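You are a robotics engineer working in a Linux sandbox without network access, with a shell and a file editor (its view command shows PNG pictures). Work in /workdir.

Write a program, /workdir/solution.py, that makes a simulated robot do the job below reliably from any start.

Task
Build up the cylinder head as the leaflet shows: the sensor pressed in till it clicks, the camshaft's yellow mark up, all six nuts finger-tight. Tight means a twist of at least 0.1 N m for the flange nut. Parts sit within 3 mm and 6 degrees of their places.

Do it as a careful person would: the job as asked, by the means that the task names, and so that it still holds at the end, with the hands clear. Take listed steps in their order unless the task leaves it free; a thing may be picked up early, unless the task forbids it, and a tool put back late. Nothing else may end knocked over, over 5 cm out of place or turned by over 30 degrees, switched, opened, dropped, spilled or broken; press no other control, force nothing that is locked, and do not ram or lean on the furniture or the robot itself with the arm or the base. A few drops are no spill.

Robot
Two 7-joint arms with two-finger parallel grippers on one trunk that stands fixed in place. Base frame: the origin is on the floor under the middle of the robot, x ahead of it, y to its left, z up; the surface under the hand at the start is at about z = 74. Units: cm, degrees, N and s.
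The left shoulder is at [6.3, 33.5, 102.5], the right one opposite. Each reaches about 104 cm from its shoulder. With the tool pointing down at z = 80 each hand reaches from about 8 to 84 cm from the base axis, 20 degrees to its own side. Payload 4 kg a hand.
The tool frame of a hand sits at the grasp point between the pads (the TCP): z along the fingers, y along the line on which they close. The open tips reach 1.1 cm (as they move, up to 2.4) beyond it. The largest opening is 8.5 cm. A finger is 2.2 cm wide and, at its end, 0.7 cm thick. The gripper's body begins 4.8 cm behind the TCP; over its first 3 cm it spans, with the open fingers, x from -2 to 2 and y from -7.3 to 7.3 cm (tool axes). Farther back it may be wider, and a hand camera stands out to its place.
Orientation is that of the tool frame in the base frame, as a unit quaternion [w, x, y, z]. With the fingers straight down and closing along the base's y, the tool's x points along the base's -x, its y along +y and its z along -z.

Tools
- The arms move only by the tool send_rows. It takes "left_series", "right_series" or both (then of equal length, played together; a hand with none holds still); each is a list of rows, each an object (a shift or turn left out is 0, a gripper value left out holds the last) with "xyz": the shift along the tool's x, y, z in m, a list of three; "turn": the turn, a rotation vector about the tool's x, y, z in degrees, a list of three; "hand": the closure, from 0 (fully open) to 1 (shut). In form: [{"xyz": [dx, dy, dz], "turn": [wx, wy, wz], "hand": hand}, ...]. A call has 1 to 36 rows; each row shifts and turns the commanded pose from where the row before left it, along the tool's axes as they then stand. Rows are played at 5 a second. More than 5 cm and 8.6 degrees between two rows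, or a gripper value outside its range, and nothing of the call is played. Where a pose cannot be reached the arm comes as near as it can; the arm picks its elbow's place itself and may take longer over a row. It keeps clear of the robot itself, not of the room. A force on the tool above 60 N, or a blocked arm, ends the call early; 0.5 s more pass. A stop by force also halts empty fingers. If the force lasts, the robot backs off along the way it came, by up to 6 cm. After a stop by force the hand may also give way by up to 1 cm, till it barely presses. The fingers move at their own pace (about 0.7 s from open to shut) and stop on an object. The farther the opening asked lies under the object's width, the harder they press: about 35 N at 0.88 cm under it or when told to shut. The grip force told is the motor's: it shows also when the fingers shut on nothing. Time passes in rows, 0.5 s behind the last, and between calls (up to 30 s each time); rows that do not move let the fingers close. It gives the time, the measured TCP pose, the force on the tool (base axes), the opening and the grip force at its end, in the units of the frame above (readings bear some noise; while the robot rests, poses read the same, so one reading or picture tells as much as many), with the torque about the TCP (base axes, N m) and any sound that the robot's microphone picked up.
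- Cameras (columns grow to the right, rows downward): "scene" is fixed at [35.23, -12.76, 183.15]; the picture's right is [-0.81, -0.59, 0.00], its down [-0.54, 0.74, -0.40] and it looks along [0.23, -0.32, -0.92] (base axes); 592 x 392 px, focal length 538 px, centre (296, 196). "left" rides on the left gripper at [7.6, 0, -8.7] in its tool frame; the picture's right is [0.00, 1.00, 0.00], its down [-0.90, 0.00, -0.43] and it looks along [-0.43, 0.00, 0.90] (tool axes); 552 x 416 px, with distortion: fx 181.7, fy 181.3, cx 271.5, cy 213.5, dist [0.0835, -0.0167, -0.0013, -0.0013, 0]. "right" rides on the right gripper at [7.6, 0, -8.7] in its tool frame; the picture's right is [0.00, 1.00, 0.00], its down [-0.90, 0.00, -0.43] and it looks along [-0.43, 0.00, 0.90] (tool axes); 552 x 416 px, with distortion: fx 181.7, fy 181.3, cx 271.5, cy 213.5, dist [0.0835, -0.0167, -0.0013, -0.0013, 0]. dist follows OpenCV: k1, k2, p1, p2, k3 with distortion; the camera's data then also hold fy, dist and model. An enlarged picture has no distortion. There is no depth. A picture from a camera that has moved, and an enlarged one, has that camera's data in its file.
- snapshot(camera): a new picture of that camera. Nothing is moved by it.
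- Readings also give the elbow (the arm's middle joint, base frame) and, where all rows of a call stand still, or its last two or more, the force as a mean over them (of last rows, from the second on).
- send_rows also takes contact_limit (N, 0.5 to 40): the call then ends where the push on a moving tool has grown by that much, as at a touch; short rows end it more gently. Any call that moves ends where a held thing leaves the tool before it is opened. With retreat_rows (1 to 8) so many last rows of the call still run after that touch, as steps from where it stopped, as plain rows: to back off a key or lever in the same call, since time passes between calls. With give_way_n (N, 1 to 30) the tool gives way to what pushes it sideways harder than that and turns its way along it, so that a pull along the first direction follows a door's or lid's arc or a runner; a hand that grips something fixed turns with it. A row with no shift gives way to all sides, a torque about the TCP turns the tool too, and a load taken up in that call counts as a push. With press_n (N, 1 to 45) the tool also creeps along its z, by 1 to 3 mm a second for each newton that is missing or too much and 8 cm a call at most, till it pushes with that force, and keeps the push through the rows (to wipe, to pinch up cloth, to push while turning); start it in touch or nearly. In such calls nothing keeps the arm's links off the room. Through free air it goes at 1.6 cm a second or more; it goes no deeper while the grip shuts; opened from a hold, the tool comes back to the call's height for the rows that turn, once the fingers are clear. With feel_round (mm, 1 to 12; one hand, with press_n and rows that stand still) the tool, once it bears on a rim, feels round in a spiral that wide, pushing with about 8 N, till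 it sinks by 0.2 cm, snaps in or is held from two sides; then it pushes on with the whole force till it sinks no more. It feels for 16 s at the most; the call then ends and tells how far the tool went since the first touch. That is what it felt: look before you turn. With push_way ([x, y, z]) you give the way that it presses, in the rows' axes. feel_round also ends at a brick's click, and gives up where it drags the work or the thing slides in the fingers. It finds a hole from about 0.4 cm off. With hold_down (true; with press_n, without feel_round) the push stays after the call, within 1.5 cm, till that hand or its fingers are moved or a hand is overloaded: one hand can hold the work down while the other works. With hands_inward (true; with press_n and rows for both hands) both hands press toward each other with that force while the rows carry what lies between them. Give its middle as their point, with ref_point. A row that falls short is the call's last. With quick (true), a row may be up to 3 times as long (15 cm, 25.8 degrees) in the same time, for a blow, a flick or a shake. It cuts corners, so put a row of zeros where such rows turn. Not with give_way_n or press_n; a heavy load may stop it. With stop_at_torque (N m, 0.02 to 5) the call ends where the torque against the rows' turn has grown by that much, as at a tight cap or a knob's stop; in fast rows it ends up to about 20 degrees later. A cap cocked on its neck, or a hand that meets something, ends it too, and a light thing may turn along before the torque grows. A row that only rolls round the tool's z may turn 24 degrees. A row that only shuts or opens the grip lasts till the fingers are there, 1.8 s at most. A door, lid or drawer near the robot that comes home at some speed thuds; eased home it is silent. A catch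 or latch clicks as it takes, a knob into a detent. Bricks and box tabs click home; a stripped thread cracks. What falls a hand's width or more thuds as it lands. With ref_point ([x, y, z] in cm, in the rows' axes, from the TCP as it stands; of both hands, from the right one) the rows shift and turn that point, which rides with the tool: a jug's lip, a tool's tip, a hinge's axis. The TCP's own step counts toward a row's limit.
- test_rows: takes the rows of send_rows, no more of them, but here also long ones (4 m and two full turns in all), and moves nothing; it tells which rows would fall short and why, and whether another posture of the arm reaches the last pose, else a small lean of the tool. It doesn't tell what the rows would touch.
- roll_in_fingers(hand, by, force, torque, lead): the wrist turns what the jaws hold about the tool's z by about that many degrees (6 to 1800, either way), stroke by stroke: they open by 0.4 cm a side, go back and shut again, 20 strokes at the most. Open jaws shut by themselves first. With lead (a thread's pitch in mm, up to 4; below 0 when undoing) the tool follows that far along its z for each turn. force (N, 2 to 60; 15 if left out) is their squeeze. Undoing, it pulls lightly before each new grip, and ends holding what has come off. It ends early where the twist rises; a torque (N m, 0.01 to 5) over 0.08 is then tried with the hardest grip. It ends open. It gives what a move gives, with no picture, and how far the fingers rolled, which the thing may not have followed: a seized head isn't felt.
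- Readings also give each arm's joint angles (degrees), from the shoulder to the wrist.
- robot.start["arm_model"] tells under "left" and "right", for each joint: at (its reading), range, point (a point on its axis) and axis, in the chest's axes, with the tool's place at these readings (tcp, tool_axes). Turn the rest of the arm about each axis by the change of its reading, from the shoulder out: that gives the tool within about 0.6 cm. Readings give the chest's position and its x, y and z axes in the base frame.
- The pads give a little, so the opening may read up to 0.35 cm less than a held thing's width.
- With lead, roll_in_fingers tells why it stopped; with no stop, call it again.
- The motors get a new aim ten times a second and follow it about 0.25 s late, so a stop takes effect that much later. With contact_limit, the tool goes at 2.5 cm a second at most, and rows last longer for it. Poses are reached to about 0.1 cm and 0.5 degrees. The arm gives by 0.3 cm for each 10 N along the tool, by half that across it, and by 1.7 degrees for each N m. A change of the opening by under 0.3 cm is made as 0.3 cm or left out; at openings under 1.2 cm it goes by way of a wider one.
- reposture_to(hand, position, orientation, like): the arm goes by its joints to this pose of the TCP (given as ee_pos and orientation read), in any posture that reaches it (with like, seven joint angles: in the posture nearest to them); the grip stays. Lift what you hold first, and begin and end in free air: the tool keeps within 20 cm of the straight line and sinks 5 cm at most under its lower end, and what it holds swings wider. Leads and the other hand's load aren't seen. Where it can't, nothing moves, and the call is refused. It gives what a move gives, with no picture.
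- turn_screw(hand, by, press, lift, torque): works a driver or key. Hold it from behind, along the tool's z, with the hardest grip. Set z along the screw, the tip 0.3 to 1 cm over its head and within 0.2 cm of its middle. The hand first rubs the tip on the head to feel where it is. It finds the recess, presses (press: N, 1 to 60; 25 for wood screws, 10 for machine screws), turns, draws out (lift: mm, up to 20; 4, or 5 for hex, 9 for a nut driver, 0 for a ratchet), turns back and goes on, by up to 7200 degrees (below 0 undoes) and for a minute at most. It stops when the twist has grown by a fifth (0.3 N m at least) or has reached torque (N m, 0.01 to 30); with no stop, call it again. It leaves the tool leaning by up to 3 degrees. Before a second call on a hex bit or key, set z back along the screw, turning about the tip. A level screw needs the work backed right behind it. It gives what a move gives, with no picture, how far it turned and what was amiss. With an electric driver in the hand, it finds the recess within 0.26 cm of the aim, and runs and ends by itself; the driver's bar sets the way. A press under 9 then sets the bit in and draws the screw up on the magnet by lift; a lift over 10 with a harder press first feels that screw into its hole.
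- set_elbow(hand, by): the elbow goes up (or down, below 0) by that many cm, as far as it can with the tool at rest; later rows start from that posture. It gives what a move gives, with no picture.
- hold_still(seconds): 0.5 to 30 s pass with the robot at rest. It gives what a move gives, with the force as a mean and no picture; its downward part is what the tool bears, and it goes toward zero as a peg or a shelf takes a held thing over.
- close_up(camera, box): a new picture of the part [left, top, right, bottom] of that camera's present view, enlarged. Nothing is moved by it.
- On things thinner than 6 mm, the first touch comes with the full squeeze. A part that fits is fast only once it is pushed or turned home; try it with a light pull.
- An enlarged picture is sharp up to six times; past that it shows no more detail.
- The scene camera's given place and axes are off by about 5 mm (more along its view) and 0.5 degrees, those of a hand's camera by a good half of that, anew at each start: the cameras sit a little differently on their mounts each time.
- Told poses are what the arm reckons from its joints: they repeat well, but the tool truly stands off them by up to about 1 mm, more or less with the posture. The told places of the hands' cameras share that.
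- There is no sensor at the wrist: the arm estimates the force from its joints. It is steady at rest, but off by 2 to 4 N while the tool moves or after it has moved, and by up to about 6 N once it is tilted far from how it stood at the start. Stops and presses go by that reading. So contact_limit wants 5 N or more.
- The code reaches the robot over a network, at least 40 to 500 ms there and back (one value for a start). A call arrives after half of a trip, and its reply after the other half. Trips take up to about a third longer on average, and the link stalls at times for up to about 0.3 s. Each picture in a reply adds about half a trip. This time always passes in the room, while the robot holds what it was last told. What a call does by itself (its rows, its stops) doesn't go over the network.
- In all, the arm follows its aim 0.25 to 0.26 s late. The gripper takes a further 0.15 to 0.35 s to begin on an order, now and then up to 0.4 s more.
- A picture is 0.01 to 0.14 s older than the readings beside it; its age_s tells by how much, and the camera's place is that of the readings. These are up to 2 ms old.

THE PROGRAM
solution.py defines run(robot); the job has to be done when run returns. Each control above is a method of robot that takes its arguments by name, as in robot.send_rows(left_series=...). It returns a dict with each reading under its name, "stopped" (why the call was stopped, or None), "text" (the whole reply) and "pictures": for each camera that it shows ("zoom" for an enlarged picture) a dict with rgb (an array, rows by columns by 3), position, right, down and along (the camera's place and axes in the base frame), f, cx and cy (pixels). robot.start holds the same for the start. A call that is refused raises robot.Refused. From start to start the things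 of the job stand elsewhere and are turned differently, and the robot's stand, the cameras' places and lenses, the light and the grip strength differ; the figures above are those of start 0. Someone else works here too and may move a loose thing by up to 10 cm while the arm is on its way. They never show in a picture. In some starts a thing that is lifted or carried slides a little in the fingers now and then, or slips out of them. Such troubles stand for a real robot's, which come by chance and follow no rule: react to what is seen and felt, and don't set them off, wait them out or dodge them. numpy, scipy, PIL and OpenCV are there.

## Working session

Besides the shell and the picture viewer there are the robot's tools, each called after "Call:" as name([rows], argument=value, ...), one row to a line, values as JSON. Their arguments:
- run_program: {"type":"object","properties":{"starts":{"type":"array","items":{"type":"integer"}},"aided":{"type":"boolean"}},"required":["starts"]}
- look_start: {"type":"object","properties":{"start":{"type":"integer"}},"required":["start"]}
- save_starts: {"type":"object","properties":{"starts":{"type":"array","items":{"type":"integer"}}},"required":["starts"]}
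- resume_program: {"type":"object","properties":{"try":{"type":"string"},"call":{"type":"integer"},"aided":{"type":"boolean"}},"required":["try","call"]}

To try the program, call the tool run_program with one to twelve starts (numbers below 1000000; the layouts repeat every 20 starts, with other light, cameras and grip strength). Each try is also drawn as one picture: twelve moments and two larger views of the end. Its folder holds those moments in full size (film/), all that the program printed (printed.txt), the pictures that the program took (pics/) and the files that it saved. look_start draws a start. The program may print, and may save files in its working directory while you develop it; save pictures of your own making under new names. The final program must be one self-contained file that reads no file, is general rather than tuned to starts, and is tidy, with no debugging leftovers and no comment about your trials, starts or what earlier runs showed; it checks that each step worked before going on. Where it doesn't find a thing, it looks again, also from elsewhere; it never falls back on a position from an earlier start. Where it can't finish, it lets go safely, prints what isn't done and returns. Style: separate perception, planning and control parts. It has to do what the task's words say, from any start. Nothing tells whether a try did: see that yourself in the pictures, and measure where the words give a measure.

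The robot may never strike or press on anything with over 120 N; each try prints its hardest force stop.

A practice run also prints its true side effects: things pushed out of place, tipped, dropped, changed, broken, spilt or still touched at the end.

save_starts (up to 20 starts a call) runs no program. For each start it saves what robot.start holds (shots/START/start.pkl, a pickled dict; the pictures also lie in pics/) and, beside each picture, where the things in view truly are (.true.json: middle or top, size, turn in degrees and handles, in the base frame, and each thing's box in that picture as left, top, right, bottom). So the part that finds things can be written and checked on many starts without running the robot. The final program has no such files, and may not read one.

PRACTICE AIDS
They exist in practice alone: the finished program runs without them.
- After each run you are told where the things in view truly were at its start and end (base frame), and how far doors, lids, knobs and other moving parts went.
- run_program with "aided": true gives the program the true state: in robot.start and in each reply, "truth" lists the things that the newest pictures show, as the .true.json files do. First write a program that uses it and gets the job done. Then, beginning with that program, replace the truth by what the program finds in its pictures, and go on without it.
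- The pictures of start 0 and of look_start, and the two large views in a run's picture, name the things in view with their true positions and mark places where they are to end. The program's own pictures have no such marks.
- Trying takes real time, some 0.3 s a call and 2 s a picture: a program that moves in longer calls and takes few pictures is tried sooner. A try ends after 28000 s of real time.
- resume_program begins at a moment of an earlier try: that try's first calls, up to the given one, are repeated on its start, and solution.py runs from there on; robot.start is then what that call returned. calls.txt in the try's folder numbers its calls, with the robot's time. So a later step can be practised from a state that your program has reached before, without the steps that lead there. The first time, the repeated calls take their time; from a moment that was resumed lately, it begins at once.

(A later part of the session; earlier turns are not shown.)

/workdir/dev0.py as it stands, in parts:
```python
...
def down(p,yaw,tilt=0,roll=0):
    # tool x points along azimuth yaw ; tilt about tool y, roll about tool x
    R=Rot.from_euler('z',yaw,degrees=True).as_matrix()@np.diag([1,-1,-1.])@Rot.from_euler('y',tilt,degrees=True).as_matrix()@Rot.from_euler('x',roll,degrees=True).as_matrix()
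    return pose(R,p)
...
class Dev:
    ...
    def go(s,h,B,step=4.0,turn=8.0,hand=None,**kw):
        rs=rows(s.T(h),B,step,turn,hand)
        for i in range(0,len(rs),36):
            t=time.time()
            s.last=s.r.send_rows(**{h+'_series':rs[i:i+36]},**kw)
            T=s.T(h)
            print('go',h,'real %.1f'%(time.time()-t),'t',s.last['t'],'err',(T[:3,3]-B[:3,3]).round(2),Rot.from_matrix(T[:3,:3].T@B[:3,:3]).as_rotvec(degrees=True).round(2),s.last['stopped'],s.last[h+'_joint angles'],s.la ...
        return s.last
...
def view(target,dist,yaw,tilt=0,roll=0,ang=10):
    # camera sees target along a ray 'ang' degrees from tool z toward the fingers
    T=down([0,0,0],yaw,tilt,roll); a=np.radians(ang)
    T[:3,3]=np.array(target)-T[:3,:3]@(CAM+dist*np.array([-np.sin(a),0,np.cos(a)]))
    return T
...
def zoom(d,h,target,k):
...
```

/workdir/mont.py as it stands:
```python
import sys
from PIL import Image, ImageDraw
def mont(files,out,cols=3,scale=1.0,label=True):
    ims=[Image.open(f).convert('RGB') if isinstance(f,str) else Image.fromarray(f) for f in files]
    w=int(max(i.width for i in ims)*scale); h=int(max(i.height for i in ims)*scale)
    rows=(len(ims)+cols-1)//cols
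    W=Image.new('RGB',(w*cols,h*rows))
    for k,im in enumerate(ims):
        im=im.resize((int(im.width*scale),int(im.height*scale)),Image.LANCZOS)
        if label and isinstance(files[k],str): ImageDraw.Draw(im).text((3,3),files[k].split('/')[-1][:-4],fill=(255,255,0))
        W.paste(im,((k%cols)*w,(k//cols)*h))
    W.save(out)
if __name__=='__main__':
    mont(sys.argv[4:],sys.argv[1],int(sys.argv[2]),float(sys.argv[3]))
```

View /workdir/v/a.png

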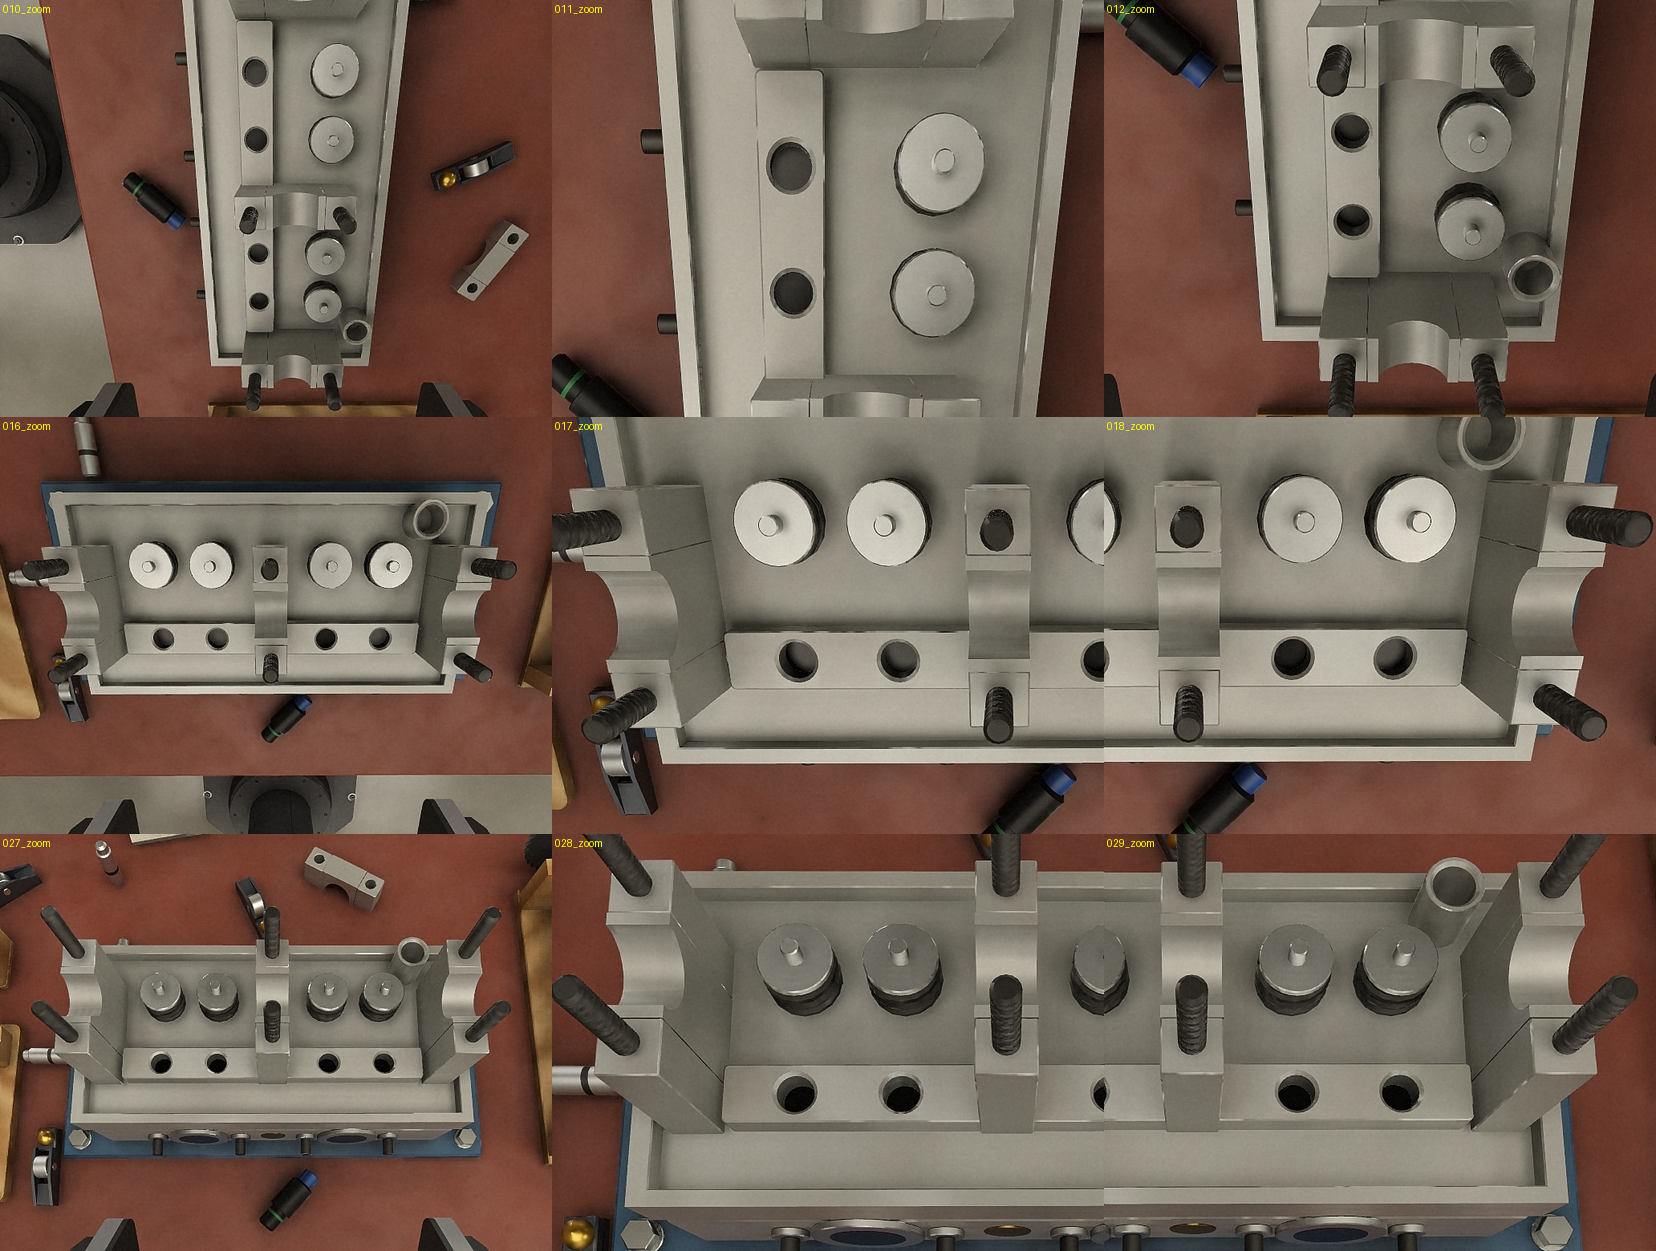

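View /workdir/v/b.png

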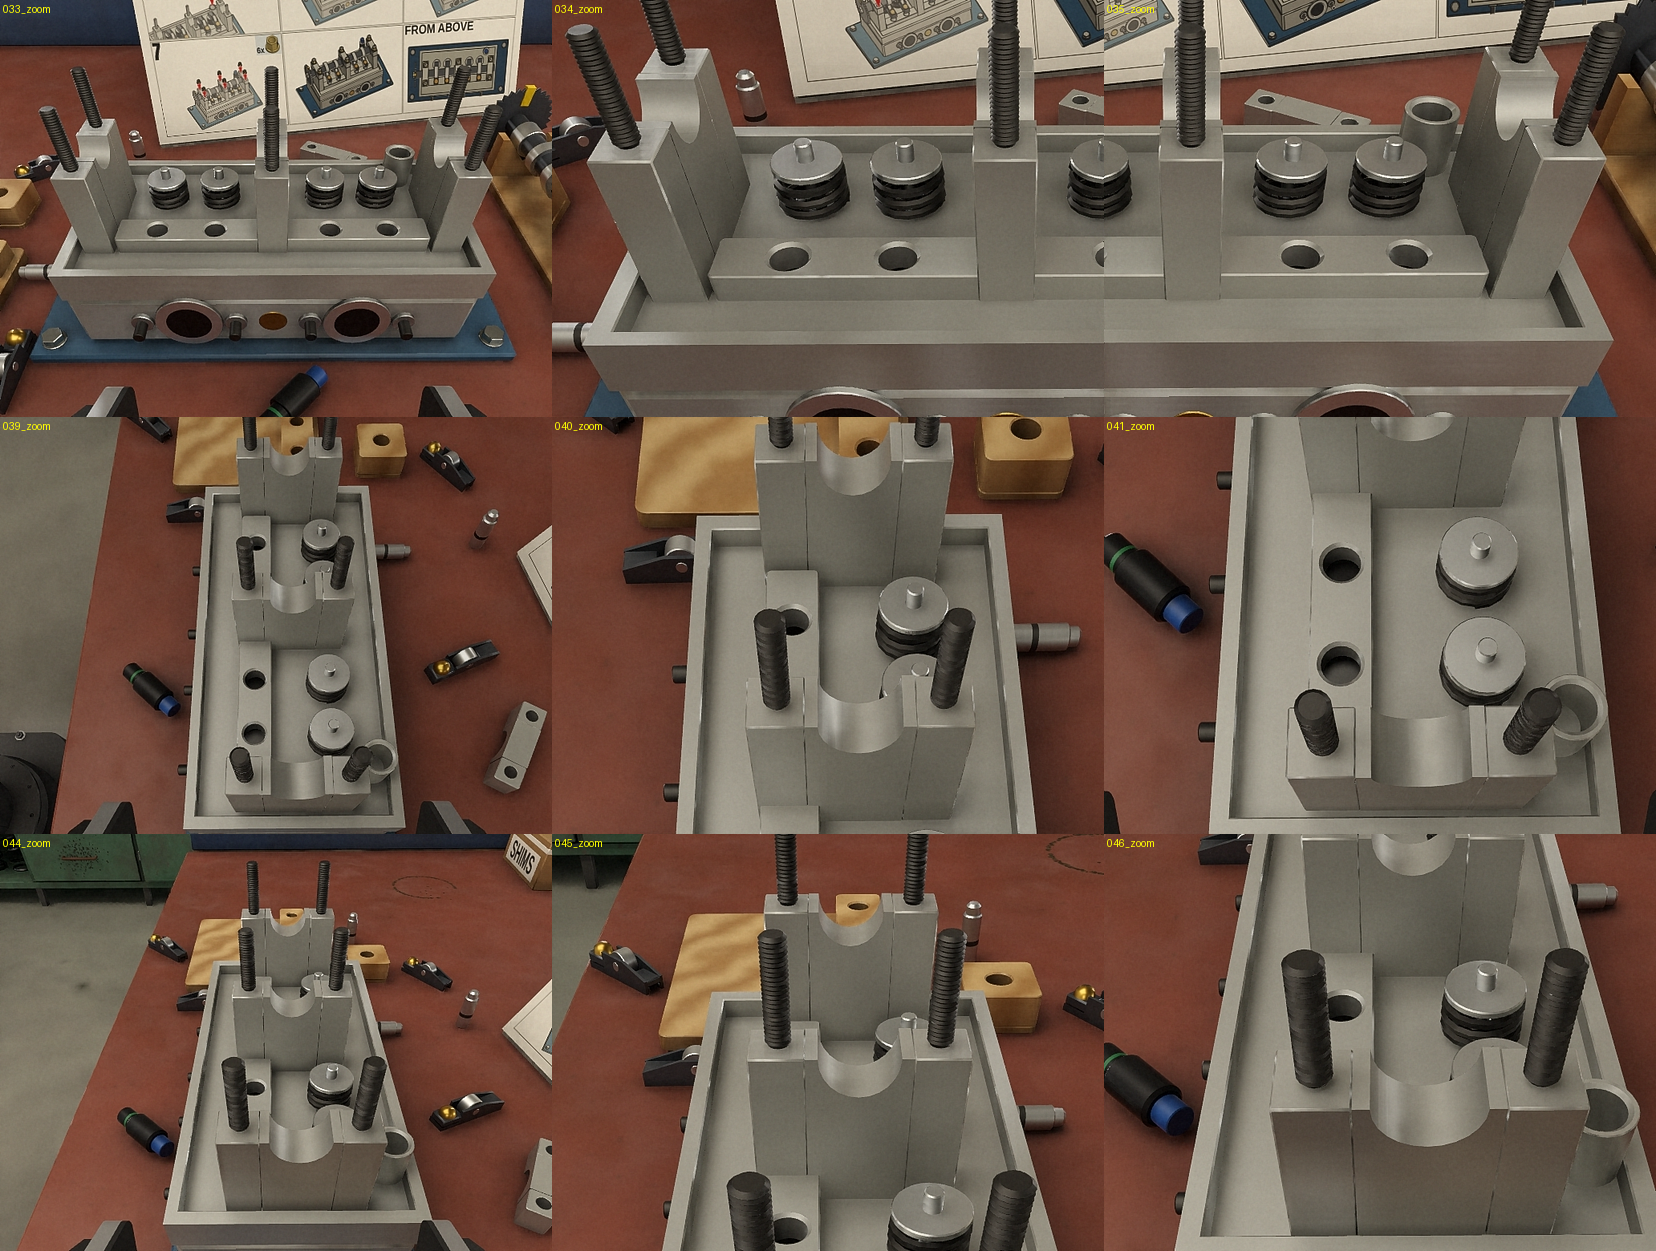

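```bash
cd /workdir; cat > tri.py <<'E'
import json,numpy as np
def cam(run,n):
    import glob
    f=glob.glob(f'runs/{run}*/pics/{n:03d}_*.json')[0]
    c=json.load(open(f)); return {k:(np.array(v) if isinstance(v,list) else v) for k,v in c.items()}
def ray(c,u,v):
    r=c['along']+c['right']*(u-c['cx'])/c['f']+c['down']*(v-c['cy'])/c['f']; return r/np.linalg.norm(r)
def tri(run,obs,cell=(552,417)):
    A=np.zeros((3,3));b=np.zeros(3);L=[]
    for n,u,v in obs:
        c=cam(run,n); r=ray(c,u%cell[0],v%cell[1]); M=np.eye(3)-np.outer(r,r); A+=M; b+=M@c['position']; L.append((M,c['position']))
    p=np.linalg.solve(A,b); return p,max(np.linalg.norm(M@(p-o)) for M,o in L)
E
python - <<'E'
from tri import *
F=dict(
b1=[(17,798,660),(28,796,1094),(34,789,258),(11,789,165)],
b2=[(17,899,660),(28,900,1093),(34,898,257),(11,793,292)],
b3=[(18,1293,657),(29,1298,1092),(35,1302,255),(12,1351,132),(41,1341,564)],
b4=[(18,1395,657),(29,1401,1091),(35,1408,254),(12,1352,220),(41,1340,664)],
v1=[(17,769,524),(28,789,946),(34,803,143),(11,944,160)],
v2=[(17,885,524),(28,898,946),(34,905,142),(11,937,294)],
v3=[(18,1305,521),(29,1298,946),(35,1292,141),(12,1480,143),(41,1482,541)],
v4=[(18,1420,521),(29,1407,946),(35,1393,140),(12,1473,235),(41,1488,648)],
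boss=[(18,1490,439),(29,1455,882),(35,1431,109),(12,1535,277)],
sFL=[(17,597,730),(28,566,989),(34,580,33)],
sFM=[(17,998,729),(28,1006,989),(12,1331,83),(40,770,620),(45,772,935)],
sBM=[(17,998,535),(12,1521,82),(40,960,618),(45,950,935)],
sFR=[(18,1592,724),(29,1626,990),(35,1610,30),(41,1312,705),(46,1303,962)],
sBR=[(18,1634,527),(41,1543,704),(46,1567,961)],
rFL=[(17,664,762),(34,583,347),(40,697,516)],
rFR=[(18,1531,760),(35,1613,341),(12,1261,341)],
rBL=[(16,49,492),(40,1002,515)],
rBR=[(16,492,491),(12,1557,341)],
towerM_FL=[(17,968,725),(28,975,1075),(34,973,156)],
towerM_FR=[(17,1027,725),(28,1038,1075),(34,1037,156)],
towerR_FR=[(18,1578,722),(35,1606,153),(46,1271,1109),(41,1287,777)],
towerR_BR=[(18,1617,485),(46,1590,1108),(41,1555,776)],
towerFootM=[(28,979,1132),(34,980,299)],
railFL=[(17,733,688),(28,723,1124),(34,711,277)],
railBL=[(17,724,632),(28,726,1065),(34,724,239)],
plateFR=[(27,481,1155),(33,515,353)],
boltFR=[(27,466,1138),(33,493,333)],
boltFL=[(27,80,1138),(33,54,336)],
sidestud1=[(27,159,1152),(33,140,337),(11,641,141)],
sidestud4=[(27,388,1151),(33,408,335),(12,1236,208)],
ret1=[(17,774,522),(28,795,957),(34,806,155)],
)
P={k:tri('005',v) for k,v in F.items()}
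o=(P['sFM'][0]+P['sBM'][0])/2; o[2]=74
X=P['b4'][0]-P['b1'][0]; X[2]=0; X/=np.linalg.norm(X); Y=np.cross([0,0,1],X)
print(o,X)
for k,(p,e) in P.items(): print(k,np.array([(p-o)@X,(p-o)@Y,p[2]-74]).round(2),round(e,2))
E
```

```text
[65.85765945  1.51966405 74.        ] [ 0.00739906 -0.99997263  0.        ]
b1 [-6.98 -2.17  7.2 ] 0.1
b2 [-3.55 -2.16  7.21] 0.08
b3 [ 3.44 -2.16  7.1 ] 0.15
b4 [ 6.85 -2.17  7.11] 0.16
v1 [-6.97  2.22  8.57] 0.09
v2 [-3.51  2.2   8.58] 0.07
v3 [3.4  2.23 8.48] 0.16
v4 [6.87 2.2  8.47] 0.18
boss [8.54 4.46 8.49] 0.12
sFL [-10.49  -2.32  14.26] 0.07
sFM [-0.02 -2.36 14.14] 0.16
sBM [ 0.02  2.36 14.12] 0.16
sFR [10.36 -2.39 14.13] 0.07
sBR [10.35  2.35 14.02] 0.04
rFL [-12.34  -5.86   6.89] 0.13
rFR [12.13 -5.95  7.04] 0.13
rBL [-12.83   6.12   6.25] 0.0
rBR [12.    5.91  7.49] 0.02
towerM_FL [-1.   -3.21 11.31] 0.11
towerM_FR [ 0.73 -3.22 11.3 ] 0.08
towerR_FR [11.28 -3.19 11.26] 0.17
towerR_BR [11.24  3.19 10.99] 0.06
towerFootM [-0.99 -3.2   6.33] 0.09
railFL [-9.31 -3.09  7.18] 0.14
railBL [-9.32 -1.14  7.19] 0.12
plateFR [15.28 -7.09  1.16] 0.03
boltFR [14.03 -5.91  1.73] 0.05
boltFL [-14.38  -5.62   1.45] 0.05
sidestud1 [-7.96 -7.22  3.49] 0.15
sidestud4 [ 7.86 -7.21  3.42] 0.16
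ret1 [-6.98  2.26  8.03] 0.08
```

```bash
cd /workdir; cat > fitdev.py <<'E'
"""dev-only parametric edge fitting"""
import json,glob,numpy as np,cv2
from scipy.spatial.transform import Rotation as Rot
from PIL import Image
def pose(R,p):
    T=np.eye(4); T[:3,:3]=R; T[:3,3]=p; return T
def twist(v): return pose(Rot.from_rotvec(v[3:],degrees=True).as_matrix(),v[:3])
def ap(T,P): return P@T[:3,:3].T+T[:3,3]
def load(run,n):
    f=glob.glob(f'runs/{run}*/pics/{n:03d}_*.json')[0]
    c=json.load(open(f)); R=np.array([c['right'],c['down'],c['along']]).T
    U,_,V=np.linalg.svd(R); 
    return dict(T=pose(U@V,c['position']),f=c['f'],c=np.array([c['cx'],c['cy']])-0.5,rgb=np.array(Image.open(f[:-5]+'.png').convert('RGB')),n=n)
def proj(v,T,P):
    q=(P-T[:3,3])@T[:3,:3]; return q[...,:2]/q[...,2:]*v['f']+v['c']
def seg(a,b,n=12,r=0):
    a,b=np.array(a,float),np.array(b,float); t=(np.arange(n)+.5)/n
    return np.c_[a+t[:,None]*(b-a),np.tile((b-a)/np.linalg.norm(b-a),(n,1)),np.full(n,r)]
def rod(a,b,r,n=8): return np.r_[seg(a,b,n,r),seg(a,b,n,-r)]
def circ(c,r,axis=2,n=24,a0=0,a1=360):
    t=np.radians(a0+(a1-a0)*(np.arange(n)+.5)/n); u,v=np.eye(3)[(axis+1)%3],np.eye(3)[(axis+2)%3]
    return np.c_[np.array(c)+r*(np.cos(t)[:,None]*u+np.sin(t)[:,None]*v),-np.sin(t)[:,None]*u+np.cos(t)[:,None]*v,np.zeros(n)]
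def poly(pts,n=8,close=True): return np.concatenate([seg(pts[i],pts[(i+1)%len(pts)],n) for i in range(len(pts)-(not close))])
def rect(x0,x1,y0,y1,z,n=12): return poly([(x0,y0,z),(x1,y0,z),(x1,y1,z),(x0,y1,z)],n)
def points(E,eye):
    P,T,R=E[:,:3],E[:,3:6],E[:,6:]
    s=np.cross(T,P-eye); s/=np.linalg.norm(s,axis=1,keepdims=True)+1e-9
    return P+R*s,T
def hidden(P,eye,boxes,cyls,eps=0.06):
    D=eye-P; L=np.linalg.norm(D,axis=1); D=D/L[:,None]; H=np.zeros(len(P),bool)
    with np.errstate(all='ignore'):
        for lo,hi in boxes:
            a=(np.array(lo)+.02-P)/D; b=(np.array(hi)-.02-P)/D
            t0=np.minimum(a,b).max(1); t1=np.maximum(a,b).min(1); H|=(t1>np.maximum(t0,eps))
        for c,r,z0,z1,ax in cyls:
            o=[(ax+1)%3,(ax+2)%3]; p=P[:,o]-c; d=D[:,o]; A=(d*d).sum(1); B=(p*d).sum(1); C=(p*p).sum(1)-(r-.03)**2
            s=np.sqrt(B*B-A*C); a=(z0+.02-P[:,ax])/D[:,ax]; b=(z1-.02-P[:,ax])/D[:,ax]
            t0=np.maximum((-B-s)/A,np.minimum(a,b)); t1=np.minimum((-B+s)/A,np.maximum(a,b)); H|=(t1>np.maximum(t0,eps))
    return H
def search(img,uv,nrm,R):
    k=np.arange(-R-2,R+3); tn=nrm[:,::-1]*[1,-1]
    pr=0
    for s in(-1.2,0,1.2):
        m=(uv[:,None]+k[None,:,None]*nrm[:,None]+s*tn[:,None]).astype(np.float32)
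        pr=pr+cv2.remap(img,m,None,cv2.INTER_LINEAR,borderMode=cv2.BORDER_REPLICATE)/3
    g=np.linalg.norm(pr[:,2:]-pr[:,:-2],axis=2)/2
    mid=g[:,1:-1]; pk=(mid>=g[:,:-2])&(mid>g[:,2:]); kk=k[2:-2]
    sc=np.where(pk,np.sqrt(mid)*np.exp(-.5*(kk/(R*.7))**2),0); j=sc.argmax(1); i=np.arange(len(uv))
    a,b,c=g[i,j],g[i,j+1],g[i,j+2]; off=kk[j]+.5*(a-c)/np.minimum(a-2*b+c,-1e-6)
    return off,np.where(sc.max(1)>0,b,0)
def fit(model,p0,free,views,radii=(12,8,6,4,3,3,2,2),prior={},minG=0.12,verbose=True):
    """model(p,view)->(E,boxes,cyls,Tcam in model frame)"""
    p=dict(p0)
    for v in views: v['img']=cv2.GaussianBlur(np.sqrt(v['rgb'].astype(np.float32)),(0,0),0.7)
    for R in radii:
        obs=[]
        for v in views:
            E,bx,cy,C=model(p,v); P,T=points(E,C[:3,3]); uv=proj(v,C,P); t=proj(v,C,P+.01*T)-uv; tl=np.linalg.norm(t,axis=1)
            ok=~hidden(P,C[:3,3],bx,cy)&(uv[:,0]>5)&(uv[:,1]>5)&(uv[:,0]<v['rgb'].shape[1]-5)&(uv[:,1]<v['rgb'].shape[0]-5)&(tl>.2*np.median(tl))
            n=(t/(tl[:,None]+1e-12))[:,::-1]*[1,-1]; idx=np.where(ok)[0]
            off,g=search(v['img'],uv[idx],n[idx],R); k=g>minG; idx=idx[k]
            obs.append((idx,uv[idx]+off[k,None]*n[idx],n[idx],np.minimum(g[k]/.5,1))); v['uv']=uv[ok]; v['m']=obs[-1][1]
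        def res(p):
            o=[]
            for v,(idx,m,n,w) in zip(views,obs):
                E,_,_,C=model(p,v); P,_=points(E[idx],C[:3,3]); o.append(((proj(v,C,P)-m)*n).sum(1))
            return np.concatenate(o)
        w0=np.concatenate([o[3] for o in obs]); r=res(p)
        J=np.array([(res({**p,k:p[k]+1e-4})-r)/1e-4 for k in free]).T
        sg=np.array([prior.get(k,1.0) for k in free]); d0=np.array([p[k]-p0[k] for k in free]); d=np.zeros(len(free))
        for it in range(8):
            rr=r+J@d; w=w0/(1+(rr/(R*.25))**2)**2
            H=J.T@(J*w[:,None])+np.diag(1/sg**2); d=np.linalg.solve(H,-J.T@(w*r)-d0/sg**2)
        for k,x in zip(free,d): p[k]+=x
        if verbose: print(R,len(r),'med',np.median(abs(r+J@d)).round(3))
    return p,dict(zip(free,np.sqrt(np.diag(np.linalg.inv(H)))))
def draw(v,model,p,s=2,crop=None):
    E,bx,cy,C=model(p,v); P,T=points(E,C[:3,3]); uv=proj(v,C,P)[~hidden(P,C[:3,3],bx,cy)]
    im=cv2.resize((255*(v['rgb']/255.)**.7).astype(np.uint8),None,fx=s,fy=s,interpolation=cv2.INTER_CUBIC)
    for u in uv[np.abs(uv).max(1)<3000]: cv2.circle(im,tuple((((u+.5)*s-.5)*16).astype(int)),16,(0,255,0),-1,cv2.LINE_AA,4)
    if crop:
        c=((uv.min(0)+uv.max(0))/2*s).astype(int); im=np.pad(im,((crop,crop),(crop,crop),(0,0)))[c[1]:c[1]+2*crop,c[0]:c[0]+2*crop]
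    return im
E
cat > fithead.py <<'E'
from fitdev import *
from mont import mont
p0=dict(x=65.86,y=1.52,z=74,yaw=-89.6,e0=0,e1=0,e2=0,e3=0,e4=0,e5=0,
 b1=3.47,b2=6.92,by=2.18,rz=7.15,br=.7,vy=2.2,vz=8.5,vr=.3,retz=8.0,retr=1.27,ox=8.55,oy=4.46,oz=8.5,oR=.98,orr=.75,
 sx=10.42,sy=2.38,sz=14.1,sr=.39,st=.33,tz=11.2,tw=.88,tl=3.22,sad=1.22,rx=12.2,ry=5.95,rimz=7.0,rw=.5,deck=6.3,r0=-3.1,r1=-1.14,rl=9.3,px=15.3,py=7.1,pz=1.0,pxl=15.6)
def model(p,v):
    g=type('P',(),p)
    E=[];bx=[];cy=[]
    for x in(-g.b2,-g.b1,g.b1,g.b2):
        E+=[circ((x,-g.by,g.rz),g.br),circ((x,g.vy,g.vz),g.vr,n=12),circ((x,g.vy,g.retz),g.retr)]
        cy+=[((x,g.vy),g.retr,6,g.retz,2),((x,g.vy),g.vr,6,g.vz,2)]
    E+=[circ((g.ox,g.oy,g.oz),g.oR),circ((g.ox,g.oy,g.oz),g.orr)]; cy+=[((g.ox,g.oy),g.oR,6,g.oz,2)]
    for x in(-g.sx,0,g.sx):
        for s in(-1,1):
            E+=[rod((x,s*g.sy,g.tz+.2),(x,s*g.sy,g.sz-.2),g.sr),circ((x,s*g.sy,g.sz-.05),g.st,n=12)]
            cy+=[((x,s*g.sy),g.sr,g.tz,g.sz-.05,2)]
            y0,y1=sorted((s*g.sad,s*g.tl)); E+=[rect(x-g.tw,x+g.tw,y0,y1,g.tz,5)]; bx+=[((x-g.tw,y0,5),(x+g.tw,y1,g.tz))]
            for t in(-1,1): E+=[seg((x+t*g.tw,s*g.tl,g.deck+1),(x+t*g.tw,s*g.tl,g.tz),6)]
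            E+=[circ((x+s*g.tw,0,g.tz),g.sad,0,10,190,350)]
        bx+=[((x-g.tw,-g.tl,5),(x+g.tw,g.tl,g.tz-g.sad))]
    E+=[rect(-g.rx,g.rx,-g.ry,g.ry,g.rimz,30),rect(-g.rx+g.rw,g.rx-g.rw,-g.ry+g.rw,g.ry-g.rw,g.rimz,30),rect(-g.rl,g.rl,g.r0,g.r1,g.rz,20),rect(-g.pxl,g.px,-g.py,g.py,g.pz,20),seg((-g.rl,g.r0,g.deck),(g.rl,g.r0,g.deck),20)]
    bx+=[((-g.rx,-g.ry,4.5),(g.rx,g.ry,6.2)),((-g.rx+.3,-g.ry+.3,1),(g.rx-.3,g.ry-.3,6.2)),((-g.rl,g.r0,5),(g.rl,g.r1,g.rz))]
    for s in(-1,1):
        bx+=[((-g.rx,min(s*g.ry,s*(g.ry-g.rw)),5),(g.rx,max(s*g.ry,s*(g.ry-g.rw)),g.rimz)),((min(s*g.rx,s*(g.rx-g.rw)),-g.ry,5),(max(s*g.rx,s*(g.rx-g.rw)),g.ry,g.rimz))]
    H=twist(np.array([g.x,g.y,g.z,0,0,g.yaw]))
    return np.concatenate(E),bx,cy,np.linalg.inv(H)@v['T']@twist(np.array([p['e%d'%i] for i in range(6)]))
if __name__=='__main__':
    ns=sorted(int(f.split('/')[-1][:3]) for f in glob.glob('runs/005*/pics/*zoom.png'))
    V=[load('005',n) for n in ns]
    p,s=fit(model,p0,['x','y','yaw','z']+['e%d'%i for i in range(6)],V,(10,8,6,4))
    z=p['z']; 
    p,s=fit(model,p,[k for k in p if k!='z'],V,(6,5,4,3,3,3,2,2,2))
    print({k:round(float(x),3) for k,x in p.items()})
    mont([draw(V[i],model,p,1.5) for i in (7,14,15,19)],'v/a.png',2)
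E
time python fithead.py
```

```text
10 15711 med 1.44
8 15870 med 1.264
6 15805 med 1.158
4 15521 med 1.065
6 15760 med 0.864
5 15730 med 0.812
4 15683 med 0.783
3 15510 med 0.745
3 15503 med 0.743
3 15491 med 0.74
2 14886 med 0.693
2 14899 med 0.697
2 14895 med 0.698
{'x': 65.883, 'y': 1.494, 'z': 74.017, 'yaw': -89.823, 'e0': 0.077, 'e1': -0.638, 'e2': 2.105, 'e3': 0.114, 'e4': 0.103, 'e5': 0.022, 'b1': 3.167, 'b2': 6.327, 'by': 1.985, 'rz': 7.189, 'br': 0.564, 'vy': 1.985, 'vz': 8.492, 'vr': 0.256, 'retz': 7.859, 'retr': 1.14, 'ox': 7.884, 'oy': 4.119, 'oz': 8.339, 'oR': 0.82, 'orr': 0.688, 'sx': 9.505, 'sy': 2.163, 'sz': 13.692, 'sr': 0.361, 'st': 0.368, 'tz': 10.924, 'tw': 0.814, 'tl': 2.952, 'sad': 1.096, 'rx': 11.18, 'ry': 5.439, 'rimz': 7.081, 'rw': 0.556, 'deck': 6.434, 'r0': -2.897, 'r1': -1.118, 'rl': 8.489, 'px': 13.957, 'py': 6.515, 'pz': 1.494, 'pxl': 14.392}
real	0m29.024s
user	0m29.955s
sys	0m0.210s
```

View /workdir/v/a.png

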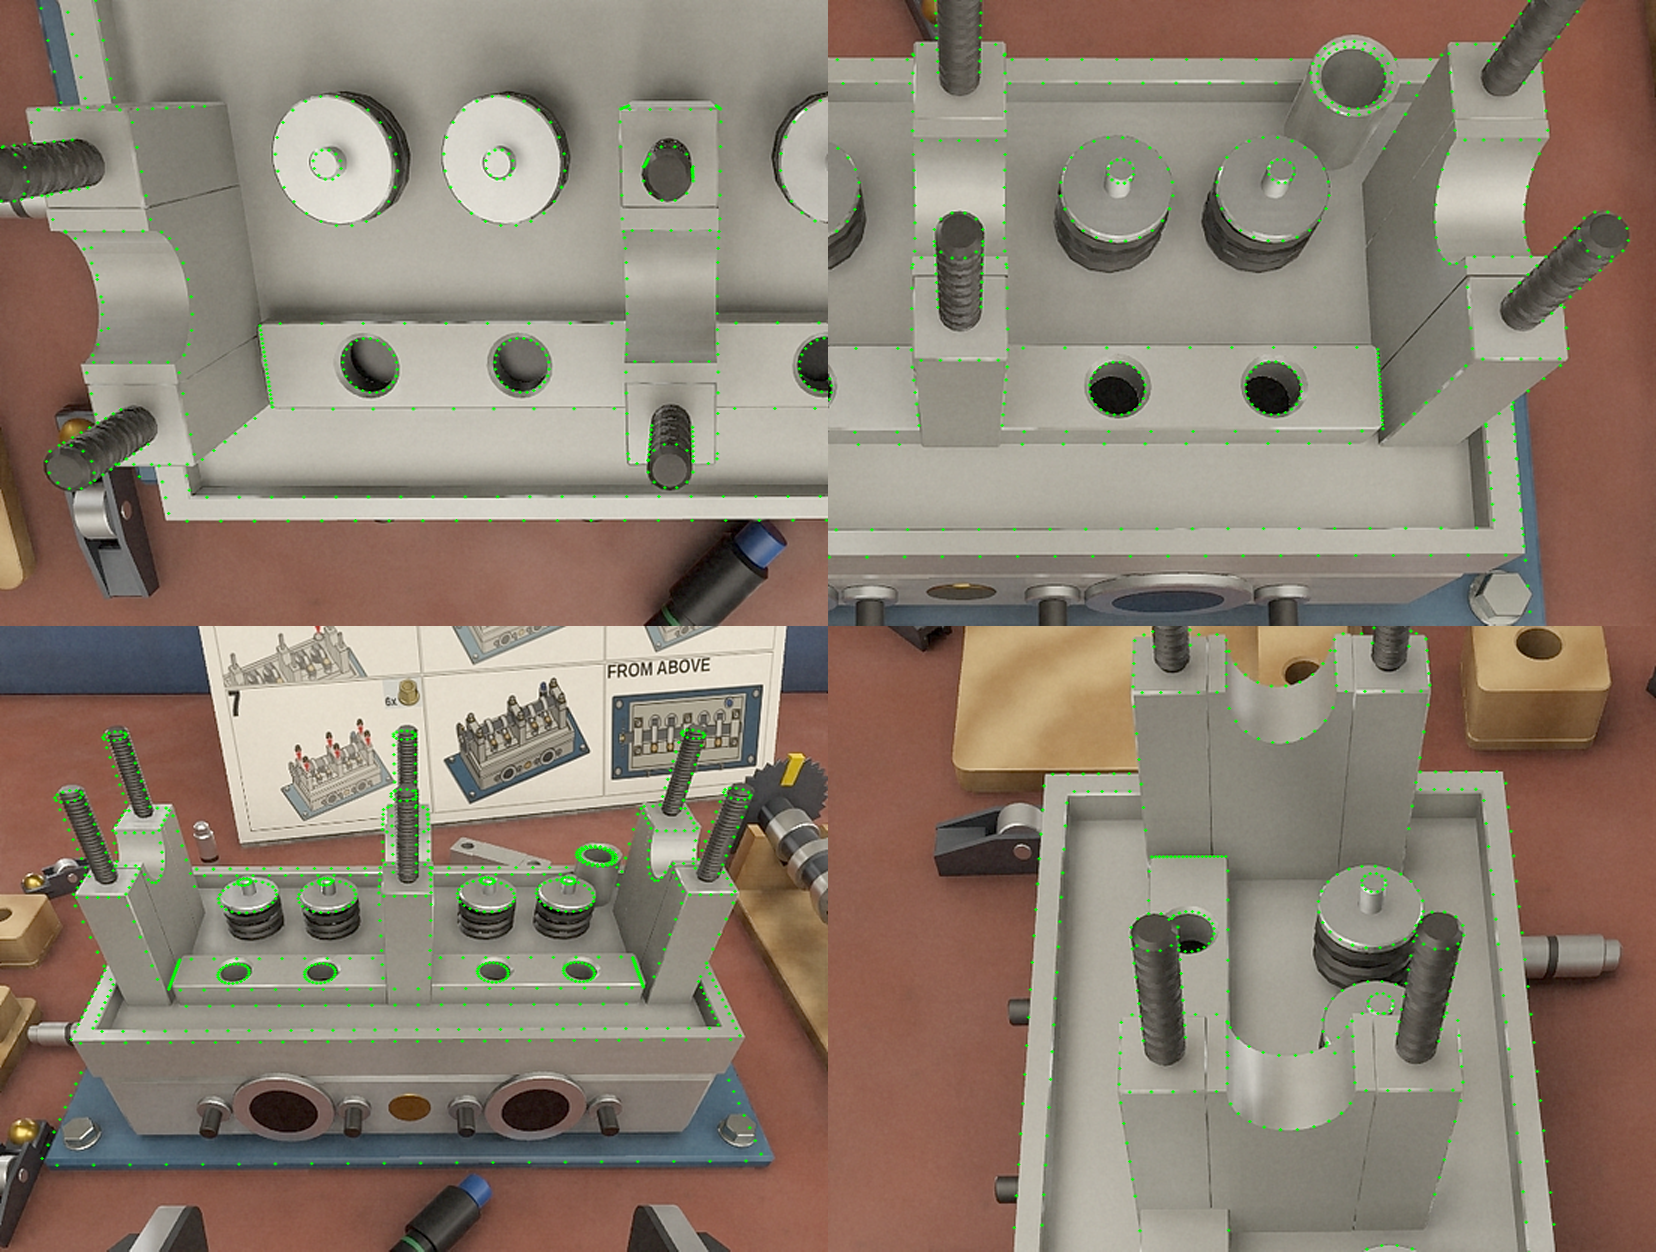

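```bash
cd /workdir; cat > fithead2.py <<'E'
from fitdev import *
from mont import mont
import fithead,pickle
ns=sorted(int(f.split('/')[-1][:3]) for f in glob.glob('runs/005*/pics/*zoom.png'))
V=[load('005',n) for n in ns]
for i,v in enumerate(V): v['g']=i//3
p0=dict(fithead.p0); p0.update(b1=3.5,b2=7,by=2.2,vy=2.2,sx=10.5,sy=2.4,tw=.9,tl=3.27,rx=12.35,ry=6.0,px=15.4,pxl=15.9,py=7.2,rl=9.4,r0=-3.2,r1=-1.2,ox=8.7,oy=4.55,oR=.92,br=.62,bz=7.0,cr=.73,rw=.6,sz=14.15,e2=0,sad=1.21,tz=11.2,retz=7.85,deck=6.25,st=.38)
for g in range(9):
    for i in range(3): p0[f'g{g}_{i}']=0
    for i in range(3,6): p0[f'g{g}_{i}']=0
cache={}
def model(p,v):
    key=tuple(x for k,x in p.items() if k[0]!='g')
    if key not in cache:
        if len(cache)>5: cache.clear()
        q=dict(p); q['br']=p['cr']
        E,bx,cy,C=fithead.model(q,v)
        E=np.concatenate([E]+[circ((x,-p['by'],p['bz']),p['br']) for x in (-p['b2'],-p['b1'],p['b1'],p['b2'])])
        cache[key]=(E,bx,cy)
    H=twist(np.array([p['x'],p['y'],p['z'],0,0,p['yaw']]))
    C=np.linalg.inv(H)@v['T']@twist(np.array([p['e%d'%i] for i in range(6)]))
    D=twist(np.array([p[f"g{v['g']}_{i}"] for i in range(6)])); C2=pose(D[:3,:3]@C[:3,:3],C[:3,3]+D[:3,3])
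    return *cache[key],C2
G=[k for k in p0 if k[0]=='g']; pr={k:(.03 if int(k[-1])<3 else .05) for k in G}
base=['x','y','yaw','z']+['e%d'%i for i in range(6)]
p,s=fit(model,p0,base,V,(10,6,4))
p,s=fit(model,p,[k for k in p if k not in('z','sx')],V,(4,3,3,2,2,2),prior=pr)
print({k:round(float(x),3) for k,x in p.items() if k[0]!='g'})
for g in range(9): print(g,[round(float(p[f'g{g}_{i}']),3) for i in range(6)])
pickle.dump(p,open('head_p.pkl','wb'))
E
time python fithead2.py
```

```text
10 15581 med 1.335
6 15773 med 1.103
4 15683 med 0.997
4 15688 med 0.472
3 15638 med 0.362
3 15622 med 0.322
2 15287 med 0.296
2 15307 med 0.285
2 15303 med 0.279
{'x': 65.986, 'y': 1.565, 'z': 74.048, 'yaw': -89.951, 'e0': -0.015, 'e1': -0.072, 'e2': -0.407, 'e3': -0.026, 'e4': 0.172, 'e5': 0.167, 'b1': 3.501, 'b2': 6.999, 'by': 2.192, 'rz': 7.21, 'br': 0.62, 'vy': 2.194, 'vz': 8.57, 'vr': 0.313, 'retz': 7.913, 'retr': 1.256, 'ox': 8.792, 'oy': 4.592, 'oz': 8.369, 'oR': 0.989, 'orr': 0.722, 'sx': 10.5, 'sy': 2.4, 'sz': 14.258, 'sr': 0.395, 'st': 0.408, 'tz': 11.309, 'tw': 0.903, 'tl': 3.265, 'sad': 1.225, 'rx': 12.391, 'ry': 6.004, 'rimz': 7.019, 'rw': 0.623, 'deck': 6.229, 'r0': -3.206, 'r1': -1.242, 'rl': 9.347, 'px': 15.503, 'py': 7.233, 'pz': 0.741, 'pxl': 15.926, 'bz': 7.0, 'cr': 0.743}
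0 [0.018, -0.001, -0.022, -0.037, -0.058, -0.027]
1 [0.025, -0.011, 0.016, -0.041, -0.048, 0.001]
2 [0.014, -0.031, -0.034, -0.07, -0.043, -0.042]
3 [0.019, -0.009, -0.047, -0.092, -0.03, -0.057]
4 [-0.02, -0.02, -0.04, -0.019, -0.049, 0.031]
5 [-0.054, -0.019, -0.037, -0.048, 0.004, 0.073]
6 [0.005, 0.038, 0.051, 0.03, 0.044, -0.026]
7 [0.012, 0.052, 0.053, 0.018, 0.039, -0.0]
8 [-0.019, 0.001, 0.06, 0.06, 0.053, 0.039]
real	0m4.850s
user	0m5.815s
sys	0m0.164s
```

```bash
cd /workdir
cat > solution.py <<'E'
import sys; sys.path.insert(0,'/workdir')
from dev0 import *
import dev0
def run(robot):
    d=Dev(robot)
    def shot(h,c,dist,yaw,tilt,ang,ks,extra=()):
        B=view(c,dist,yaw,tilt,0,ang)
        d.go(h,B); robot.hold_still(seconds=0.5)
        for k in ks: zoom(d,h,c,k)
        for cc,k in extra: zoom(d,h,cc,k)
    d.go('left',down([45,35,108],180))
    # right: nut, cap, camshaft, sensor
    nut=[54.1,-31.7,74.6]; cap=[61.6,-33.5,74.9]
    for a in [(14,170,0,0),(15,170,-45,25),(15,100,-40,25)]: shot('right',nut,*a,[6])
    for a in [(16,130,0,0),(16,130,-45,25),(18,40,-40,25)]: shot('right',cap,*a,[5])
    cs=np.array([71.2,-22.1,78.1]); ex=[(cs+[x,0,0],5) for x in (-9,0,9)]
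    for a in [(27,90,0,5),(26,-90,-10,10),(26,90,45,10),(26,90,70,10)]:
        if a[1]==-90: d.go('right',down([66,-22,100],0))
        if a[2]==45: d.go('right',down([66,-22,100],0))
        shot('right',cs,*a,[1.7],ex)
    d.go('right',down([55,-22,100],0))
    shot('right',cs+[11,0,0],30,0,55,10,[6])
    d.go('right',down([45,-15,100],90))
    se=[54.9,0.3,74.8]
    for a in [(20,90,0,0),(18,170,-30,20)]: shot('right',se,*a,[6])
    d.go('right',down([40,-30,108],150))
    fo=[52.2,30.8,74.9]
    for a in [(14,180,0,0),(16,180,-45,25),(16,136,-50,25),(16,226,-50,25)]: shot('left',fo,*a,[5])
    d.go('left',down([55,30,100],180))
    for a in [(18,180,0,0),(20,180,-45,25)]: shot('left',[74.5,32.8,75.8],*a,[6])
    d.go('left',down([60,25,100],180))
    shot('left',[66.9,19.3,74.6],22,180,0,0,[6])
    for a in [(30,180,0,5),(30,180,-35,15),(30,270,-30,15)]: shot('left',[66,26,75],*a,[2.2])
E
```

```text
(no output)
```

Call:
run_program(starts=[3])

```text
start 3: the program ran to its end; ended at 113 s after 89 calls; force stops 0; side effects: none; picture: runs/006_start3/film.png
truly, at the start (base frame, cm): lash adjuster middle [74.5, 32.8, 75.8], turned 91.0 degrees; roller follower middle [81.9, 24.2, 74.9], turned -144.0 degrees; lash adjuster middle [75.2, 13.8, 74.6], turned 91.0 degrees; roller follower middle [58.1, 18.6, 74.9], turned 91.0 degrees; lash adjuster middle [66.9, 19.3, 74.6], turned 179.0 degrees; roller follower middle [52.2, 30.8, 74.9], turned -134.0 degrees; lash adjuster middle [83.2, 15.0, 75.8], turned 33.0 degrees; roller follower middle [80.0, 2.8, 74.9], turned -66.0 degrees; camshaft middle [71.2, -22.1, 78.1], turned -180.0 degrees; bearing cap middle [82.5, -4.5, 74.9], turned 150.0 degrees; bearing cap middle [69.2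, -39.1, 74.9], turned -133.0 degrees; bearing cap middle [61.6, -33.5, 74.9], turned -141.0 degrees; flange nut middle [72.7, -33.0, 74.6], turned -131.0 degrees; flange nut middle [60.4, -50.9, 74.6], turned -72.0 degrees; flange nut middle [72.5, -28.4, 74.6], turned 113.0 degrees; flange nut middle [54.1, -31.7, 74.6], turned -160.0 degrees
truly, at the end (base frame, cm): lash adjuster middle [74.5, 32.8, 75.8], turned 91.0 degrees; roller follower middle [81.9, 24.2, 74.9], turned -144.0 degrees; lash adjuster middle [75.2, 13.8, 74.6], turned 91.0 degrees; roller follower middle [58.1, 18.6, 74.9], turned 91.0 degrees; lash adjuster middle [66.9, 19.3, 74.6], turned 179.0 degrees; roller follower middle [52.2, 30.8, 74.9], turned -134.0 degrees; lash adjuster middle [83.2, 15.0, 75.8], turned 33.0 degrees; roller follower middle [80.0, 2.8, 74.9], turned -66.0 degrees; camshaft middle [71.2, -22.1, 78.1], turned -180.0 degrees; bearing cap middle [82.5, -4.5, 74.9], turned 150.0 degrees; bearing cap middle [69.2, -39.1, 74.9], turned -133.0 degrees; bearing cap middle [61.6, -33.5, 74.9], turned -141.0 degrees; flange nut middle [72.7, -33.0, 74.6], turned -131.0 degrees; flange nut middle [60.4, -50.9, 74.6], turned -72.0 degrees; flange nut middle [72.5, -28.4, 74.6], turned 113.0 degrees; flange nut middle [54.1, -31.7, 74.6], turned -160.0 degrees
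t real 2.0 t 52.5 err [-0.03  0.07  0.06] [ 0.   -0.46  0.  ] None [14.1, 27.9, 2.4, 78.0, -1.1, 73.7, -11.7] [-0.5, 0.4, 0.9] 8.53
go right real 1.3 t 55.0 err [-0.05  0.03 -0.08] [0.2  0.59 0.11] None [44.9, 41.4, 36.9, 127.2, 3.1, -33.9, -30.2] [-1.1, 1.4, -0.3] 8.53
go right real 1.8 t 59.9 err [-0.05 -0.17 -0.04] [ 0.08 -0.24  0.08] None [-17.1, 33.8, -67.7, 91.2, 31.9, 76.6, 35.4] [-2.7, -0.3, 0.1] 8.53
go right real 0.9 t 61.5 err [ 0.03  0.08 -0.08] [-0.16  0.    0.  ] None [1.5, 54.7, -54.2, 77.4, 44.6, 70.2, 31.3] [-0.6, 0.3, 0.9] 8.53
go right real 1.4 t 65.4 err [ 0.02 -0.03  0.01] [ 0.09  0.24 -0.  ] None [20.7, 53.3, -49.2, 98.3, 83.3, 63.4, 60.9] [-1.5, 0.5, -0.4] 8.53
go right real 1.4 t 69.3 err [-0.05  0.13  0.14] [ 0.25  0.05 -0.02] None [-56.6, 30.0, -95.5, 94.2, 29.8, 88.8, 109.7] [-1.2, 0.1, -0.4] 8.53
go left real 1.1 t 71.5 err [ 0.05 -0.06 -0.05] [-0.   -0.11 -0.11] None [-12.3, 49.2, -26.0, 84.3, 24.8, 52.3, 159.0] [-1.9, 0.8, 2.5] 8.53
go left real 1.3 t 75.2 err [1.52 0.04 0.14] [-0.12 -5.85  0.3 ] None [29.0, 42.9, 33.8, 145.1, 21.7, -45.8, 147.6] [2.3, 0.7, 3.1] 8.53
go left real 0.9 t 78.1 err [ 0.93 -2.24  0.41] [25.8  -9.15 26.75] None [1.1, 40.2, 5.1, 144.8, 13.0, -45.7, 175.6] [2.2, -0.5, 3.0] 8.53
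go left real 0.4 t 80.0 err [0.92 3.15 0.38] [-37.35  -9.36 -36.13] None [2.4, 40.2, 5.2, 144.7, 11.2, -45.6, 175.1] [1.2, -0.3, 3.1] 8.53
go left real 1.6 t 84.8 err [-0.05 -0.02 -0.13] [0.   0.23 0.23] None [-14.6, 29.8, -29.6, 79.7, 14.9, 74.2, 164.1] [-0.7, 0.1, 0.7] 8.53
go left real 1.8 t 88.3 err [-4.76 -0.42  2.67] [0.34 0.11 0.11] None [-2.4, 74.4, -41.6, 10.8, 40.4, 97.5, 175.1] [0.4, 0.2, 0.1] 8.53
go left real 2.0 t 93.9 err [-0.02 -0.03 -0.12] [0.   0.03 0.  ] None [22.6, 46.7, 32.4, 118.1, 32.8, -31.9, 135.1] [1.4, 1.6, 2.6] 8.53
go left real 1.5 t 98.2 err [0.07 0.08 0.12] [-0.11  0.    0.  ] None [-12.7, 40.9, -43.6, 65.7, 26.9, 83.0, 153.5] [-0.9, 1.0, 1.3] 8.53
go left real 0.7 t 99.9 err [ 0.01  0.01 -0.04] [-0.   -0.11  0.  ] None [5.1, 69.0, -36.2, 24.2, 33.5, 91.1, 160.8] [0.6, 1.1, 1.1] 8.53
go left real 0.9 t 103.0 err [-0.04 -0.14  0.02] [-0.11  0.    0.  ] None [-3.6, 57.5, -37.9, 35.9, 31.2, 92.5, 162.5] [-0.3, 1.1, 0.5] 8.53
go left real 1.6 t 107.8 err [ 0.08  0.14 -0.03] [-0.21  0.17 -0.29] None [-6.9, 20.2, -24.1, 125.9, 88.4, 15.6, 83.5] [2.8, 1.8, 2.6] 8.53
go left real 1.5 t 112.2 err [-0.03  0.1  -0.07] [ 0.4  -0.    0.23] None [24.7, 62.9, -14.9, 32.9, 38.4, 101.6, 58.4] [0.4, 2.7, 1.8] 8.53
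```

```bash
cd /workdir; L=$(ls runs/006*/pics/*zoom.png); echo $L | wc -w; python mont.py v/a.png 3 1 $(echo "$L" | sed -n '1,6p;23,25p');  python mont.py v/b.png 4 0.85 $(echo "$L" | sed -n '7,10p;15,22p'); python mont.py v/c.png 4 0.85 $(echo "$L" | sed -n '26,35p')
```

```text
35
```

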